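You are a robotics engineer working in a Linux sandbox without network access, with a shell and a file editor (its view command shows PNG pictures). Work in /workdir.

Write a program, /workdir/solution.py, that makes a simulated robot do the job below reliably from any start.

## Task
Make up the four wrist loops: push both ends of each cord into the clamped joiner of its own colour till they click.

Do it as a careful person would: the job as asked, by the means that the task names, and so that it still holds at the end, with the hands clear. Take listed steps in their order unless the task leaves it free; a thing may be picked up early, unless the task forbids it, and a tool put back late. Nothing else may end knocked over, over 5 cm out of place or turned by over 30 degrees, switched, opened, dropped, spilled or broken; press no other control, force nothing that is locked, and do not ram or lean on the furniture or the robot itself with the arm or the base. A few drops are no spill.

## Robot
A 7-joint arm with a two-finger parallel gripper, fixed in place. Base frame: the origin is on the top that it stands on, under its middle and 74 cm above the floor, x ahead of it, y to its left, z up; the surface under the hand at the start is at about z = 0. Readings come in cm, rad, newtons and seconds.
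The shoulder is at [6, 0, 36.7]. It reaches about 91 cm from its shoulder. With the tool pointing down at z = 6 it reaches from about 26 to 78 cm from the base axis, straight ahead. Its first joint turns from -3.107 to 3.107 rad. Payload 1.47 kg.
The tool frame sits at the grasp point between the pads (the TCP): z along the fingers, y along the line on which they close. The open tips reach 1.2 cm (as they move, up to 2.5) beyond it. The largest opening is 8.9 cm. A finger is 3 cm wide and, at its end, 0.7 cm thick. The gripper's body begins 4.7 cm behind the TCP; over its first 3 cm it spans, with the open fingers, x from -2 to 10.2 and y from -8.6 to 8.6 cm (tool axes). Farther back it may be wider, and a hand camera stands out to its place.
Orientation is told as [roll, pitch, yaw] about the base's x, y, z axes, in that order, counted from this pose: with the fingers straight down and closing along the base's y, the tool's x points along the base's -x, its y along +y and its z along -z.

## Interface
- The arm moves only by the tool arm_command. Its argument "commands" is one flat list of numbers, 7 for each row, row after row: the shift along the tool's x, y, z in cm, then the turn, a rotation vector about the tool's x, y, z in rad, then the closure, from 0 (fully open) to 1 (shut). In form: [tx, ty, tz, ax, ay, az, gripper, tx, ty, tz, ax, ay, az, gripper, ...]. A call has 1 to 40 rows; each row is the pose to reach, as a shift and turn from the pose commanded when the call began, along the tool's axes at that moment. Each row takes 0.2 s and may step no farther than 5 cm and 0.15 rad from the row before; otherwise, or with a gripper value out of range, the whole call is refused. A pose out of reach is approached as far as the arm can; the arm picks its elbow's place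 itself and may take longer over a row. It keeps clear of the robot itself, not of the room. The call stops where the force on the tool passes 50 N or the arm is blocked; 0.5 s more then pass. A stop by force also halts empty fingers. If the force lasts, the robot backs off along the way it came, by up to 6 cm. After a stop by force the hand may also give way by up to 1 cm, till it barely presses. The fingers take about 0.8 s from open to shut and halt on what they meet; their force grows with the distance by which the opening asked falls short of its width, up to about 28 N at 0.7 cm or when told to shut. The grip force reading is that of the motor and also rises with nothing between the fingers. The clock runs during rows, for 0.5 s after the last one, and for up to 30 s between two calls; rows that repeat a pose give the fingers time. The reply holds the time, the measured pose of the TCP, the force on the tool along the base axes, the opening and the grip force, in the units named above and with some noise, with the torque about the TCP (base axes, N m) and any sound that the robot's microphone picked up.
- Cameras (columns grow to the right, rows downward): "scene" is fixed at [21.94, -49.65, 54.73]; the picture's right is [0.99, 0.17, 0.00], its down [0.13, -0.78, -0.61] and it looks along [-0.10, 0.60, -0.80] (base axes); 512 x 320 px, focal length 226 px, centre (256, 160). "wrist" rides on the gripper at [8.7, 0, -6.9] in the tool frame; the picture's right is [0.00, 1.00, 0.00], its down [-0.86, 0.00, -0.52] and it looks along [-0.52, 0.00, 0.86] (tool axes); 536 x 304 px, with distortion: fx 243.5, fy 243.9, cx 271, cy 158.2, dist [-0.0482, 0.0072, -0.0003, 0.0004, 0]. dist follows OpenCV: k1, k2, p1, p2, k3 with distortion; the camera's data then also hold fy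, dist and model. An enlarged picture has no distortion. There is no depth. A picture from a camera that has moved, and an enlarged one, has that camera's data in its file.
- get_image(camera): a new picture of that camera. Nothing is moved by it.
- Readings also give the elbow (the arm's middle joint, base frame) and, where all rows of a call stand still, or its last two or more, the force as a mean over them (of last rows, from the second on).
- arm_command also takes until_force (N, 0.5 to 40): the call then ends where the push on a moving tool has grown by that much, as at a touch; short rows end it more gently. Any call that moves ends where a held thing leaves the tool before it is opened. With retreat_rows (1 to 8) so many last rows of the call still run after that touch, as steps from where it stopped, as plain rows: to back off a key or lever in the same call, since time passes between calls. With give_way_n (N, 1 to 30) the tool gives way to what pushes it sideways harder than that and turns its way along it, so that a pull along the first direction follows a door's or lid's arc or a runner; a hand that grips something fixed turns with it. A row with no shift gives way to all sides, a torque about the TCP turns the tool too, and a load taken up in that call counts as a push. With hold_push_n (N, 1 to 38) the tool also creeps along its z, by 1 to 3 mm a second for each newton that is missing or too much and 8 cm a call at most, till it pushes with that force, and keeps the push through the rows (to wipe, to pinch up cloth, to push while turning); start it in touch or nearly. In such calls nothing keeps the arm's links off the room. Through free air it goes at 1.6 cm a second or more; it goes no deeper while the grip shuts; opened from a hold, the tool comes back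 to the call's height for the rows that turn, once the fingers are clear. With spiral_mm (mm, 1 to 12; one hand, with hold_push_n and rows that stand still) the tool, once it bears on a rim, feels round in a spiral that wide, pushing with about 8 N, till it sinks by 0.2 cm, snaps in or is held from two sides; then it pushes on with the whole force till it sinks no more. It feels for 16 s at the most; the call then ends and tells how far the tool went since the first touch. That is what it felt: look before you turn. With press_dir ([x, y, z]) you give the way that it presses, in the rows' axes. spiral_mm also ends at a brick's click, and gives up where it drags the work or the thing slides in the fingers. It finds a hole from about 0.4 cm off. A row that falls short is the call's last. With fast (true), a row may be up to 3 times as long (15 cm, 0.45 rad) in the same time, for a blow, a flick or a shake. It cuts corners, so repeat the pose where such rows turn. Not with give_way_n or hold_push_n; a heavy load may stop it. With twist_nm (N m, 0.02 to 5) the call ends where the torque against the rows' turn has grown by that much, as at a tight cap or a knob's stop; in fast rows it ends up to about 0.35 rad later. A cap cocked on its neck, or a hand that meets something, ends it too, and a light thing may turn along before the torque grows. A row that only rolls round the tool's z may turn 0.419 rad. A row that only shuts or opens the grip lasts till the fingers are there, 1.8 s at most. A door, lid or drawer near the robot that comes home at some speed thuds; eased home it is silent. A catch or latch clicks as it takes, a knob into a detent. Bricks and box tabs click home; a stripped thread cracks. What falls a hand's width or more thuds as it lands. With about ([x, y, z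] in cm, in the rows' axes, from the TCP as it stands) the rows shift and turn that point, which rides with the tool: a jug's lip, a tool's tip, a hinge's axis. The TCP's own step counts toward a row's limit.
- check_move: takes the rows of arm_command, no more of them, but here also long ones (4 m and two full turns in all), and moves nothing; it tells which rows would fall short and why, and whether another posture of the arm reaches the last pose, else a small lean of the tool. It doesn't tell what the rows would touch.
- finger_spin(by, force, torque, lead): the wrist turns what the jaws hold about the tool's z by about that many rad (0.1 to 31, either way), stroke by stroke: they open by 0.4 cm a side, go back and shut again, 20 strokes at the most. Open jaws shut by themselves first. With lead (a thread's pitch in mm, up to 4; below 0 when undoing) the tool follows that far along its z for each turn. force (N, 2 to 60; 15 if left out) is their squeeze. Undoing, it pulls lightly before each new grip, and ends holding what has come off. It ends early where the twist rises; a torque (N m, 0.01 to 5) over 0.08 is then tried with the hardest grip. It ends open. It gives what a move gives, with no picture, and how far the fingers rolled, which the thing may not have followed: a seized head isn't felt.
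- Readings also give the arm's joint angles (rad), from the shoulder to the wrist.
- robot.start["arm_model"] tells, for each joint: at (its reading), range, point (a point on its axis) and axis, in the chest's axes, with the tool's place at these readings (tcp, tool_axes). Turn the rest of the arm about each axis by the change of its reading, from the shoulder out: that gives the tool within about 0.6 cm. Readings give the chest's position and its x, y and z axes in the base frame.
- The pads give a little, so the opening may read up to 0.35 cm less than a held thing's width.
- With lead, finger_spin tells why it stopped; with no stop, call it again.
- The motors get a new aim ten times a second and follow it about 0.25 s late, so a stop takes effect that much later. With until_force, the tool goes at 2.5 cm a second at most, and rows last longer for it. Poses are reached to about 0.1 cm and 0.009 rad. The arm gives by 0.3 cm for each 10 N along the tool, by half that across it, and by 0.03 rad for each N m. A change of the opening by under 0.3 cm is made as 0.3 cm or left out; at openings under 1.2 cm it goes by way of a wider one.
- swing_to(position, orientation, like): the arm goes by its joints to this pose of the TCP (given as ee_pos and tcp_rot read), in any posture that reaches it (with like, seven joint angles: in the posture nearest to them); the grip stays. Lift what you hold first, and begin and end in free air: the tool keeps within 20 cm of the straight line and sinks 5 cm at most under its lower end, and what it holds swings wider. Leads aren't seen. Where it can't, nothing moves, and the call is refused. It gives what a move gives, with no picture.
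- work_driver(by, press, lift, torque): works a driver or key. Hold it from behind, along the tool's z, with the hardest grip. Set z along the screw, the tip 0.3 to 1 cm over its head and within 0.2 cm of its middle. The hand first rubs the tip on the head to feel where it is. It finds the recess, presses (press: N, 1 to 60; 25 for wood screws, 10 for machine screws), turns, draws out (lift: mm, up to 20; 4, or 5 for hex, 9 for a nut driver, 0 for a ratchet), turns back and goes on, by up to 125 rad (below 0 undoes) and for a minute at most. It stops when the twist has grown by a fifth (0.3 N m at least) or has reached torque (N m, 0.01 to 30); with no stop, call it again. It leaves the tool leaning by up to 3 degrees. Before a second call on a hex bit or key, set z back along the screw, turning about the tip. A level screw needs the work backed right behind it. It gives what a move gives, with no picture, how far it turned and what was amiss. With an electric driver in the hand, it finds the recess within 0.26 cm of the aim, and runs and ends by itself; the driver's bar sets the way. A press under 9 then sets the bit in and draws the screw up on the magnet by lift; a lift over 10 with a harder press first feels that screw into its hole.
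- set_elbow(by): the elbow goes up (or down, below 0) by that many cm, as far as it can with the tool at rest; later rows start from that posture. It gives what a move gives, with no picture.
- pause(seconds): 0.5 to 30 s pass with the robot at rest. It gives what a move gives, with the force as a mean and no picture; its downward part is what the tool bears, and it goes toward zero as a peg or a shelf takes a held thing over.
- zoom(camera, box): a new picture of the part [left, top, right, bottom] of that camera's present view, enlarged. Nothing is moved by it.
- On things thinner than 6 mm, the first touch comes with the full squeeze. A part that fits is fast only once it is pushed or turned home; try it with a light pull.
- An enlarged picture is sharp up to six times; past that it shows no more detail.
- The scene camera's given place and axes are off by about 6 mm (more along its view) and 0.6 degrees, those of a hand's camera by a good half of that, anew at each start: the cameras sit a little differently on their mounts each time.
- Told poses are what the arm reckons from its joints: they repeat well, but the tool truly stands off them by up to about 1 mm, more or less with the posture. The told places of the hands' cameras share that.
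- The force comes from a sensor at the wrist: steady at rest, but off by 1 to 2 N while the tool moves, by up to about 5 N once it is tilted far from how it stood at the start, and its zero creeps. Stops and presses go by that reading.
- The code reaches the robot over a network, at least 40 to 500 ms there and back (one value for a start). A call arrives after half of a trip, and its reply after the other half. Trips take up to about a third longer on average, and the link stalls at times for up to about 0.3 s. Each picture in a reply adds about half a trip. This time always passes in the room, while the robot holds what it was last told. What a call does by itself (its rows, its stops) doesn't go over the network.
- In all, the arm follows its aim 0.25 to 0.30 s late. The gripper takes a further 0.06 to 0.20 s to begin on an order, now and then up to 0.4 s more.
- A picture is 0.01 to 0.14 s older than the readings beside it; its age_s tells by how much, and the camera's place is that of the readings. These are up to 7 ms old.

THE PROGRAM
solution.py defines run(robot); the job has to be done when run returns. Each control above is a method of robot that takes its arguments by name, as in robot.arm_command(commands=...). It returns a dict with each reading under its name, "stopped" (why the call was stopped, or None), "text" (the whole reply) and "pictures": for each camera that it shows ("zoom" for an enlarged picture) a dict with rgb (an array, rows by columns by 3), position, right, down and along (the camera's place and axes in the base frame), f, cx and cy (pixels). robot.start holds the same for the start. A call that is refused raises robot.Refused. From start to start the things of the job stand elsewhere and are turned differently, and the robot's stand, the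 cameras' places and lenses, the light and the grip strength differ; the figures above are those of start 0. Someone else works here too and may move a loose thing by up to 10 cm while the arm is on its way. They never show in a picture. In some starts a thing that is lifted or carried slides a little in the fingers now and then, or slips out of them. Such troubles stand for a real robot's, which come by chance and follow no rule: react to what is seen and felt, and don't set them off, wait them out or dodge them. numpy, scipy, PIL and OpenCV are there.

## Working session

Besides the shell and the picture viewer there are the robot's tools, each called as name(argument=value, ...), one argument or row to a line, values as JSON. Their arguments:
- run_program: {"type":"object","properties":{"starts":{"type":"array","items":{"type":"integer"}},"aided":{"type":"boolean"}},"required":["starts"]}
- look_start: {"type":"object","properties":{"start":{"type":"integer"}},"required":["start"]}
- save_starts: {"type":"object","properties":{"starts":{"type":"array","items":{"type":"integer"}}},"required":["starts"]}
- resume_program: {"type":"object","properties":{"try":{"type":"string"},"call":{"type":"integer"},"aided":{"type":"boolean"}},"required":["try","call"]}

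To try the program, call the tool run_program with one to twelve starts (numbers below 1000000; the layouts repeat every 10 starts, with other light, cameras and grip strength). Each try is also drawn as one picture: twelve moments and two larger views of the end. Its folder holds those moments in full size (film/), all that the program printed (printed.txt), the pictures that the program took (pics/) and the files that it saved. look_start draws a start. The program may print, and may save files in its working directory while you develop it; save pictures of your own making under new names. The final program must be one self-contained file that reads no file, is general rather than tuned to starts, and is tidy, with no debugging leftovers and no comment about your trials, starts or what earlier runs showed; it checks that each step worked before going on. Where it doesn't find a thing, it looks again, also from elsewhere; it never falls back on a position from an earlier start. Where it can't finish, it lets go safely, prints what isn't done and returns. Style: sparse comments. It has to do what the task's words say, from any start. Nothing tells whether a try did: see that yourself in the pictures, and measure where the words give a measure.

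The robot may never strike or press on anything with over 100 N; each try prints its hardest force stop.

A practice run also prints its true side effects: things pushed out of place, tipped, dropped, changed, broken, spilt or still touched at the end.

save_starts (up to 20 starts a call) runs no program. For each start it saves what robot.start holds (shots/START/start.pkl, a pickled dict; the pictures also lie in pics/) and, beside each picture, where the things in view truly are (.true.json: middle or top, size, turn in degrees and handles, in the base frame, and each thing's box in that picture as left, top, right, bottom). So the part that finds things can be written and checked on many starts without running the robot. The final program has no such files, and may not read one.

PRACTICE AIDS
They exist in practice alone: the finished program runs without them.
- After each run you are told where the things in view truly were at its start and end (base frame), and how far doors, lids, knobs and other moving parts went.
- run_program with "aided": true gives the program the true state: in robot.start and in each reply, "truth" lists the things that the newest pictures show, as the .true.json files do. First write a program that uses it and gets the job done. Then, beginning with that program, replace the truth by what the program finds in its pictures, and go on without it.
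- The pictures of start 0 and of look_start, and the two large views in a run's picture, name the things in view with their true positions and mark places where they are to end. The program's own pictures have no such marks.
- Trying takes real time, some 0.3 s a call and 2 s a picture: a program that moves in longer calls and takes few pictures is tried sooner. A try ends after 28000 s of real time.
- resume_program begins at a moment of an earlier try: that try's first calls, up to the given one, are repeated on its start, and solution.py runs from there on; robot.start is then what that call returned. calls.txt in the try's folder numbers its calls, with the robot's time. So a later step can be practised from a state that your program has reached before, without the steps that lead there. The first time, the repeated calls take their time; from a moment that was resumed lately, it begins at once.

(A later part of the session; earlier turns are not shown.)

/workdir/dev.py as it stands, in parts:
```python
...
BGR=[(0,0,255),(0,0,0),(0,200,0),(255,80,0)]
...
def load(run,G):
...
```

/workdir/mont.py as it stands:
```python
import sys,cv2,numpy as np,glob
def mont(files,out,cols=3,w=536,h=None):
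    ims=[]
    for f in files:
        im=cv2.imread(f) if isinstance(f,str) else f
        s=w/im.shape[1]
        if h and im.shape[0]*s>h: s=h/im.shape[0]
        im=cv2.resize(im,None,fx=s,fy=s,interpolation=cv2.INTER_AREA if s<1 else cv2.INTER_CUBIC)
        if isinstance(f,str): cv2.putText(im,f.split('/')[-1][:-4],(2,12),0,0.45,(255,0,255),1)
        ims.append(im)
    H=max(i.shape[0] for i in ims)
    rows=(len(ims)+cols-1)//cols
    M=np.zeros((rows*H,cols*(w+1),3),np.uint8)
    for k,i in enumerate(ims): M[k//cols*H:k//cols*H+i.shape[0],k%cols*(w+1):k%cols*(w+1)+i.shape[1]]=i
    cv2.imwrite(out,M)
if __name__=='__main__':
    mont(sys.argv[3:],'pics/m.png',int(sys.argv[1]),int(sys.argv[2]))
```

View /workdir/pics/m.png

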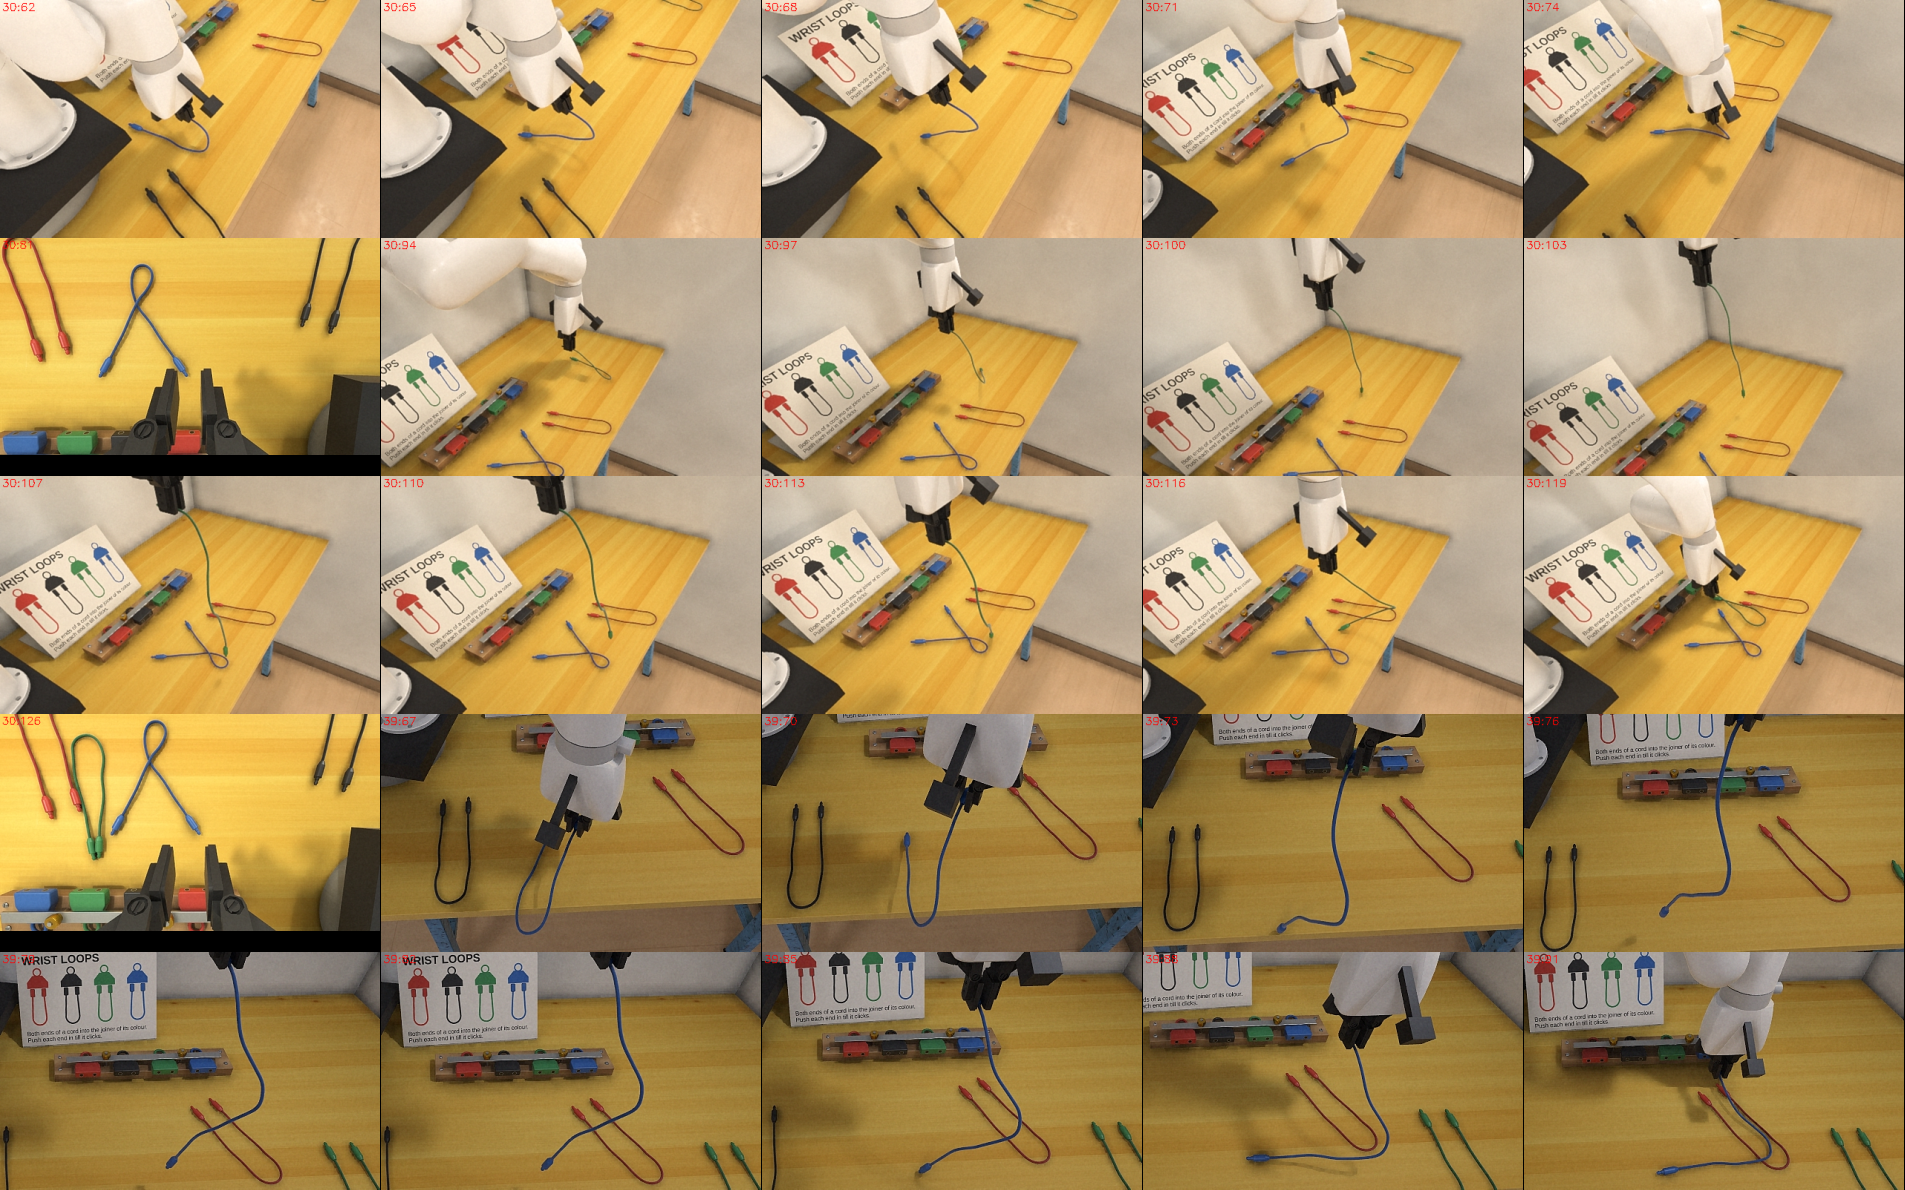

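```bash
cd /workdir && cat >> dev.py <<'EOF'
def scat(x,y,cols,title='',S=560,lim=None):
    im=np.full((S,S,3),255,np.uint8); x0,x1,y0,y1=lim or (*np.percentile(x,[.1,99.9]),*np.percentile(y,[.1,99.9]))
    X=lambda v:int((v-x0)/(x1-x0)*(S-1)); Y=lambda v:int((y1-v)/(y1-y0)*(S-1))
    for lo,hi,f,ax in ((x0,x1,X,0),(y0,y1,Y,1)):
        st=10**np.floor(np.log10((hi-lo)/2)); st*=[1,2,5][int(np.searchsorted([10,20],(hi-lo)/st))] if (hi-lo)/st>=5 else .5
        for t in np.arange(np.ceil(lo/st)*st,hi,st):
            p=f(t); cv2.line(im,*(((p,0),(p,S)) if ax==0 else ((0,p),(S,p))),(220,220,220)); cv2.putText(im,'%.3g'%round(t,6),(p,S-4) if ax==0 else (2,p),0,.4,(90,90,90))
    for a,b,c in zip(x,y,cols): cv2.circle(im,(X(a),Y(b)),1,c,-1)
    cv2.putText(im,title,(50,14),0,.5,(0,0,0)); return im
EOF
cat > lab2.py <<'EOF'
from dev import *
R=pickle.load(open('/tmp/lab.pkl','rb'))
s=np.array([r[0] for r in R]); y=np.array([r[2] for r in R]); old=np.array([r[3] for r in R]); px=np.array([r[4] for r in R]); P=np.array([r[5] for r in R]); W=np.array([r[6] for r in R])
for st in np.unique(s):
    m=s==st; print(st,np.median(W[m],0),[np.bincount(old[m&(y==k)],minlength=4).tolist() for k in range(4)])
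sh=(P+4)/(W[:,None]+4)
k=np.argmin(np.minimum(sh[:,8:17,0],sh[:,8:17,1]),1)+8; cr=sh[np.arange(len(P)),k]
L=np.log(cr); o=np.random.permutation(len(P))[:7000]; C=lambda o:[BGR[i] for i in y[o]]
ims=[scat((L[:,1]-L[:,0])[o],(L[:,2]-L[:,0])[o],C(o),'shade g/r, b/r')]
D=P[np.arange(len(P)),k]-W
ims.append(scat((D[:,1]/D[:,0])[o],(D[:,2]/-D[:,0])[o],C(o),'diff',lim=(0,2,-1,1)))
Lr=np.log(P[np.arange(len(P)),k]+4)
ims.append(scat((Lr[:,1]-Lr[:,0])[o],(Lr[:,2]-Lr[:,0])[o],C(o),'raw'))
m=o[(y[o]==1)|(y[o]==3)]
ims.append(scat(px[m],(Lr[:,2]-Lr[:,0])[m],C(m),'px, raw b/r'))
ims.append(scat(L[m,0],L[m,2],C(m),'shade r, shade b'))
ims.append(scat(L[m,0],(Lr[:,2]-Lr[:,0])[m],C(m),'shade r, raw b/r'))
mont(ims,'pics/m.png',3,560,560)
EOF
python3 lab2.py
```

```text
10 [190.47 158.7   70.82] [[174, 0, 0, 0], [0, 38, 0, 0], [0, 0, 79, 0], [0, 14, 0, 290]]
13 [217.61 173.34  79.06] [[258, 0, 0, 0], [0, 98, 0, 0], [0, 0, 170, 0], [6, 104, 0, 404]]
30 [213.09 168.83  69.37] [[616, 0, 0, 0], [0, 166, 0, 0], [0, 0, 135, 0], [0, 26, 0, 372]]
31 [204.58 169.27  73.83] [[175, 0, 0, 0], [0, 478, 0, 0], [0, 0, 443, 0], [0, 193, 0, 302]]
32 [249.65 226.32 119.42] [[370, 4, 0, 0], [0, 128, 0, 0], [0, 7, 1383, 0], [0, 188, 0, 88]]
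34 [207.74 172.02  79.5 ] [[1419, 11, 0, 0], [0, 478, 0, 0], [0, 0, 782, 0], [0, 494, 0, 81]]
35 [188.43 156.45  71.38] [[869, 19, 0, 0], [0, 258, 0, 0], [0, 0, 634, 0], [0, 0, 0, 192]]
36 [238.23 193.43  95.44] [[251, 9, 0, 0], [0, 108, 0, 0], [0, 0, 217, 0], [0, 22, 0, 51]]
37 [186.81 158.74  73.61] [[257, 0, 0, 0], [0, 717, 0, 34], [0, 0, 618, 0], [0, 330, 0, 444]]
38 [208.85 164.06  75.44] [[160, 0, 0, 0], [0, 134, 0, 0], [0, 0, 166, 0], [0, 17, 0, 82]]
39 [170.   147.98  74.3 ] [[641, 0, 0, 0], [0, 953, 0, 0], [0, 0, 301, 0], [0, 64, 0, 116]]
```

View /workdir/pics/m.png

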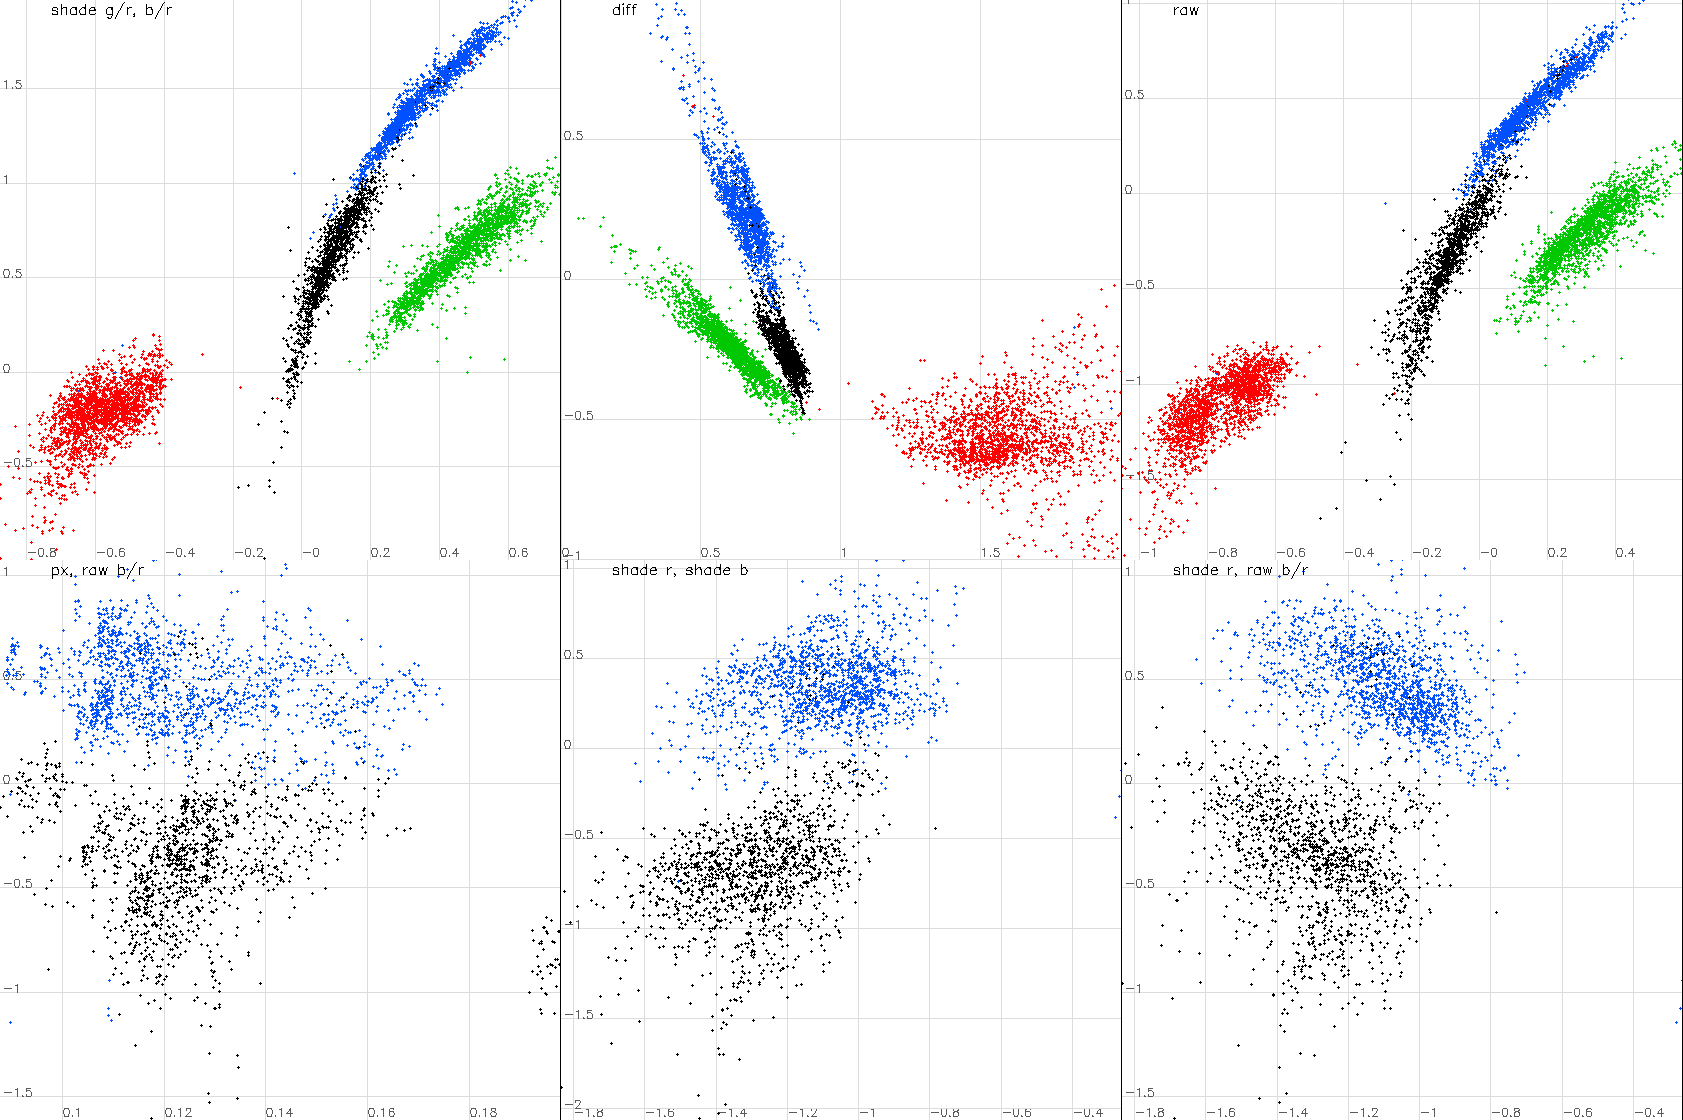

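```bash
cd /workdir && wc -l parts/* && cat parts/a_head.py parts/b_rail.py
```

```text
  254 parts/a_head.py
   64 parts/b_rail.py
  179 parts/c_cords.py
  204 parts/d_arm.py
  486 parts/e_job.py
   57 parts/x_collect.py
   72 parts/z_debug.py
 1316 total
"""Makes up four wrist loops: both ends of each cord go into the joiner of its colour.

Lengths are in cm, angles in rad, and all places are in the robot's base frame.
"""
import copy
import itertools

import cv2
import numpy as np
from scipy import ndimage
from scipy.optimize import least_squares
from scipy.sparse.csgraph import dijkstra
from scipy.spatial import cKDTree
from scipy.spatial.transform import Rotation

COLOURS = ("red", "black", "green", "blue")
UP = np.array([0.0, 0.0, 1.0])
TOOL_DOWN = np.diag([-1.0, 1.0, -1.0])

SHOULDER = np.array([6.0, 0.0, 0.0])
STAND = np.array([[-13.5, -13.0], [14.0, 21.0]])
SHOULDER_HEIGHT = 36.7
UPPER_ARM, FOREARM = 29.8, 35.1
ELBOW_BACK = 6.0
FULL_OPENING = 8.88
FINGER_TIP = 2.52
FINGER_HALF_WIDTH = 1.5
TRAVEL_HEIGHT = 9.5
HOVER_HEIGHT = 12.0

JOINER_PITCH = 7.6
HOLE_PITCH = 2.6
HOLE_HEIGHT = 3.0
RIM_RADIUS = 0.36

PLUG_RADIUS = 0.5
PLUG_TIP = 1.75
PIN_LENGTH = 1.1
ENTERED = 0.3
GRIP_BACK = 1.1
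SIGHT_RANGE = 48.0
MOST_SETBACKS = 9
# A plug's radius along its axis, from the cord behind it to the pin's tip.
STATIONS = np.arange(-2.6, PLUG_TIP + 0.01, 0.075)
PROFILE = STATIONS, np.interp(STATIONS, [-1.76, -1.74, -1.15, 0.64, 0.66, 1.4, 1.75], [0.17, 0.31, 0.5, 0.5, 0.26, 0.28, 0.1])
# Spots (ahead, aside, weight) that a plug covers (+) or leaves bare (-).
PROBES = np.array([(a, b, 1) for a in (-1.1, -0.55, 0, 0.5) for b in (-0.3, 0.3)]
                  + [(a, 0, 2) for a in (-3.0, -2.5, -2.0, 1.0, 1.4)]
                  + [(a, b, -1) for a in (-2.4, -1.0, 0.2, 1.5) for b in (-0.9, 0.9)]
                  + [(a, b, -1) for a in (2.3, 2.8) for b in (-0.3, 0, 0.3)]).T


def heading(angle):
    return np.array([np.cos(angle), np.sin(angle), 0.0])


def wrap(angle):
    return (angle + np.pi) % (2 * np.pi) - np.pi


def polar(point):
    x, y = point[0] - SHOULDER[0], point[1] - SHOULDER[1]
    return np.hypot(x, y), np.arctan2(y, x)


def stand_distance(points):
    """Level distance from the plate that carries the robot."""
    outside = np.maximum(STAND[0] - points[..., :2], points[..., :2] - STAND[1])
    return np.linalg.norm(np.maximum(outside, 0), axis=-1)


def turn(vector):
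    return Rotation.from_rotvec(vector).as_matrix()


def tool_axes(yaw, lean=0.0):
    """Fingers down, the camera looking along yaw; a positive lean raises its view."""
    return turn(UP * yaw) @ turn([0.0, -lean, 0.0]) @ TOOL_DOWN


def ramp(value, low, high):
    return np.clip((value - low) / (high - low), 0.0, 1.0)


def blur(image, sigma):
    return cv2.GaussianBlur(image, (0, 0), sigma)


def sample(image, pixels):
    pixels = np.asarray(pixels, float)
    return ndimage.map_coordinates(image, [pixels[..., 1], pixels[..., 0]], order=1, mode="nearest")


class View:
    """A picture with its camera. mount corrects the camera's place (3) and turn (3) in its own axes."""

    def __init__(self, picture, mount=np.zeros(6)):
        self.rgb = np.asarray(picture["rgb"], np.float32)[..., :3]
        self.told_position = np.array(picture["position"], float)
        axes = np.array([picture[k] for k in ("right", "down", "along")], float).T
        self.told_axes = Rotation.from_matrix(axes).as_matrix()
        self.focal = np.array([picture["f"], picture.get("fy", picture["f"])], float)
        self.centre = np.array([picture["cx"], picture["cy"]], float)
        self.dist = np.array(picture.get("dist", np.zeros(5)), float)
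        self.hidden = np.zeros(self.rgb.shape[:2], np.uint8)
        self.set_mount(mount)

    def set_mount(self, mount):
        self.position = self.told_position + self.told_axes @ mount[:3]
        self.axes = self.told_axes @ turn(mount[3:])

    def project(self, points):
        local = (np.asarray(points, float) - self.position) @ self.axes
        depth = np.maximum(local[..., 2], 1e-3)
        x, y = local[..., 0] / depth, local[..., 1] / depth
        r2 = np.minimum(x * x + y * y, 3.0)
        k1, k2, p1, p2, k3 = self.dist
        scale = 1 + r2 * (k1 + r2 * (k2 + r2 * k3))
        bent = np.stack([x * scale + 2 * p1 * x * y + p2 * (r2 + 2 * x * x),
                         y * scale + 2 * p2 * x * y + p1 * (r2 + 2 * y * y)], -1)
        return np.where(local[..., 2:] > 1.0, bent * self.focal + self.centre, -1e3)

    def holds(self, pixels, margin=0):
        size = np.array(self.rgb.shape[1::-1]) - 1
        return np.all((pixels >= margin) & (pixels <= size - margin), -1)

    def warp(self, points):
        """The picture at a grid of points, and which of them it covers."""
        pixels = self.project(points).astype(np.float32)
        patch = cv2.remap(self.rgb, pixels, None, cv2.INTER_LINEAR, borderMode=cv2.BORDER_REPLICATE)
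        return patch, self.holds(pixels)

    def shows(self, points):
        """Which points lie in the picture, hidden neither by the fingers nor by the robot's stand."""
        pixels = self.project(points)
        column, row = np.moveaxis(np.clip(pixels, 0, np.array(self.rgb.shape[1::-1]) - 1).astype(int), -1, 0)
        shown = self.holds(pixels, 1) & (self.hidden[row, column] == 0)
        for z in (6.5, 10.5):
            share = (z - points[..., 2:]) / (self.position[2] - points[..., 2:])
            shown &= stand_distance(points + share * (self.position - points)) > 0.7
        return shown


class Grid:
    """A level square raster round a point."""

    def __init__(self, centre, half, step):
        self.step = step
        self.origin = np.asarray(centre, float)[:2] - half
        self.size = int(2 * half / step) + 1

    def points(self, z):
        x, y = np.meshgrid(*(o + self.step * np.arange(self.size) for o in self.origin))
        return np.stack([x, y, np.full_like(x, z)], -1)

    def pixels(self, points):
        return (np.asarray(points)[..., :2] - self.origin) / self.step

    def place(self, row, column, z=0.0):
        return np.array([*(self.origin + self.step * np.array([column, row])), z])


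def log_colours(rgb):
    logs = np.log(rgb + 8.0)
    return logs[..., 0] - logs[..., 1], logs[..., 2] - logs[..., 1], logs[..., 1]


def is_wood(rgb):
    warm, cool, _ = log_colours(rgb)
    glaring = (rgb[..., 1] > 225) & (cool < -0.25)
    return ((cool < -0.55) | glaring) & (warm > -0.05) & (warm < 0.45) & (rgb[..., 1] > 35)


def wood_colour(rgb):
    wood = is_wood(rgb)
    return np.median(rgb[wood], 0) if wood.sum() > 200 else np.float32([220, 185, 70])


def colour_maps(rgb, wood):
    """How much each pixel looks like each colour (0 to 1), judged against the table's wood."""
    warm, cool, light = log_colours(rgb)
    wood_warm, _, wood_light = log_colours(wood)
    warm, light = warm - wood_warm, light - wood_light
    bluish = ramp(cool, -0.15, 0.1)
    return {"red": ramp(warm, 0.15, 0.6) * ramp(cool, -0.9, -0.6),
            "green": ramp(-warm, 0.12, 0.55) * (1 - bluish),
            "blue": ramp(-warm, 0.25, 0.55) * bluish,
            "black": ramp(-light, 0.3, 1.0) * ramp(cool, -0.7, -0.25) * ramp(-abs(warm + 0.12), -0.5, -0.3)}


class Rail:
    """The clamp: the middle of its row of holes, and the heading in which ends go in."""

    def __init__(self, x, y, yaw, z=HOLE_HEIGHT):
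        self.middle = np.array([x, y, z])
        self.yaw = yaw
        self.inward = heading(yaw)
        self.along = heading(yaw - np.pi / 2)

    def joiner(self, colour):
        return self.middle + self.along * JOINER_PITCH * (COLOURS.index(colour) - 1.5)

    def hole(self, colour, side):
        return self.joiner(colour) + self.along * side * HOLE_PITCH / 2

    def holes(self):
        return np.array([self.hole(colour, side) for colour in COLOURS for side in (-1, 1)])

    def place(self, along, out, z=0.0):
        return (self.middle + self.along * along - self.inward * out) * [1, 1, 0] + UP * z

    def local(self, points):
        """Distance along the rail, and out in front of it."""
        offset = np.asarray(points)[..., :2] - self.middle[:2]
        return offset @ self.along[:2], -offset @ self.inward[:2]

    def distance(self, points):
        """Level distance from the clamp's board."""
        along, out = self.local(points)
        return np.hypot(np.maximum(abs(along) - 17.5, 0), np.maximum(abs(out + 2.7) - 3.2, 0))

    def covers(self, points):
        return self.distance(points) < 0.1


def find_rail(view):
    """The rail's rough pose from its row of coloured joiners, and how well it fits (0 to 1)."""
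    grid = Grid([0, 0], 85, 0.4)
    patch, seen = view.warp(grid.points(3.5))
    wood = wood_colour(patch[seen]) if seen.any() else wood_colour(view.rgb)
    maps = {k: blur(m * seen, 1.5) for k, m in colour_maps(patch, wood).items()}
    warm, cool, _ = log_colours(patch)
    maps["black"] = blur(ramp(cool, -0.45, -0.15) * ramp(-patch[..., 0] / wood[0], -0.9, -0.5) * seen, 1.5)
    brown = blur(ramp(warm - cool, 0.2, 0.45) * seen, 1.5)
    table = blur(np.float32(is_wood(patch) & seen), 3)
    rows, columns = np.nonzero(maps["green"] > 0.25)
    if not len(rows):
        return None, 0.0
    seeds = np.stack([columns, rows], -1)
    best = (None, 0.0)
    for yaw in np.radians(np.arange(0, 360, 2)):
        inward, along = heading(yaw)[:2], heading(yaw - np.pi / 2)[:2]

        def at(image, slot, back=0.0):
            return sample(image, seeds + (along * (slot - 2) * JOINER_PITCH + inward * back) / grid.step)

        fit = np.prod([at(maps[colour], slot) for slot, colour in enumerate(COLOURS)], 0) ** 0.25
        fit *= np.mean([at(brown, slot) for slot in (-0.55, 0.5, 1.5, 2.5, 3.55)], 0)
        fit *= np.mean([at(table, slot, -7) for slot in range(4)], 0)
        k = np.argmax(fit)
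        if fit[k] > best[1]:
            middle = grid.place(rows[k], columns[k])[:2] - along * JOINER_PITCH / 2 - inward * 1.2
            best = (Rail(*middle, yaw), fit[k])
    return best


def peak(score):
    """Sub-pixel row and column of a map's highest point."""
    where = np.unravel_index(np.argmax(score), score.shape)
    fine = np.array(where, float)
    for axis in range(2):
        line = score[:, where[1]] if axis == 0 else score[where[0]]
        k = where[axis]
        if 0 < k < len(line) - 1:
            fine[axis] += 0.5 * (line[k - 1] - line[k + 1]) / min(line[k - 1] - 2 * line[k] + line[k + 1], -1e-9)
    return fine


def rim_scores(view, rail, centre, half_width, half_height, step=0.025):
    """How well a hole's pale rim fits at each point of the joiners' face round centre."""
    reach = int(0.52 / step)
    across = step * np.arange(-int(half_width / step) - reach, int(half_width / step) + reach + 1)
    height = step * np.arange(-int(half_height / step) - reach, int(half_height / step) + reach + 1)
    points = centre + across[None, :, None] * rail.along + height[:, None, None] * UP
    patch, seen = view.warp(points)
    radius = step * np.hypot(*np.mgrid[-reach:reach + 1, -reach:reach + 1])
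    template = np.exp(-0.5 * ((radius - RIM_RADIUS) / 0.05) ** 2).astype(np.float32)
    score = cv2.matchTemplate(patch.min(2), template, cv2.TM_CCOEFF_NORMED)
    whole = ndimage.minimum_filter(seen, 2 * reach + 1)[reach:-reach, reach:-reach]
    return score * whole, points[reach:-reach, reach:-reach]


def point_at(points, fine):
    return np.array([ndimage.map_coordinates(points[..., k], fine[:, None], order=1)[0] for k in range(3)])


def find_holes(view, rail, colour, slack):
    """Pixels of a joiner's two holes, by side; empty where they don't show clearly."""
    step = 0.025
    score, points = rim_scores(view, rail, rail.joiner(colour), HOLE_PITCH / 2 + slack, slack, step)
    gap = round(HOLE_PITCH / step)
    loose = ndimage.maximum_filter(score, 9)
    pair = np.minimum(loose[:, :-gap], loose[:, gap:])
    row, column = np.unravel_index(np.argmax(pair), pair.shape)
    if pair[row, column] < 0.35:
        return {}
    found = {}
    for side, middle in ((-1, column), (1, column + gap)):
        window = np.s_[max(row - 8, 0):row + 9, max(middle - 8, 0):middle + 9]
        found[side] = view.project(point_at(points[window], peak(score[window])))
    return found


def adjust(sightings, rail):
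    """The rail's pose and the hand camera's mount that best explain all hole sightings."""
    def misses(unknown):
        trial = Rail(*unknown[:4])
        for view in {s[0] for s in sightings}:
            view.set_mount(unknown[4:])
        errors = [(view.project(trial.hole(colour, side)) - pixel) / view.focal[0]
                  * np.linalg.norm(trial.joiner(colour) - view.told_position)
                  for view, colour, side, pixel in sightings]
        priors = (unknown[3:] - start[3:]) / [0.1, 0.4, 0.4, 0.4, 0.006, 0.006, 0.006]
        return np.concatenate([np.ravel(errors) / 0.03, priors])

    start = np.array([*rail.middle[:2], rail.yaw, HOLE_HEIGHT, *np.zeros(6)])
    best = least_squares(misses, start, loss="soft_l1", x_scale="jac").x
    return Rail(*best[:4]), best[4:], 0.03 * np.mean(abs(misses(best)[:-7]))
```

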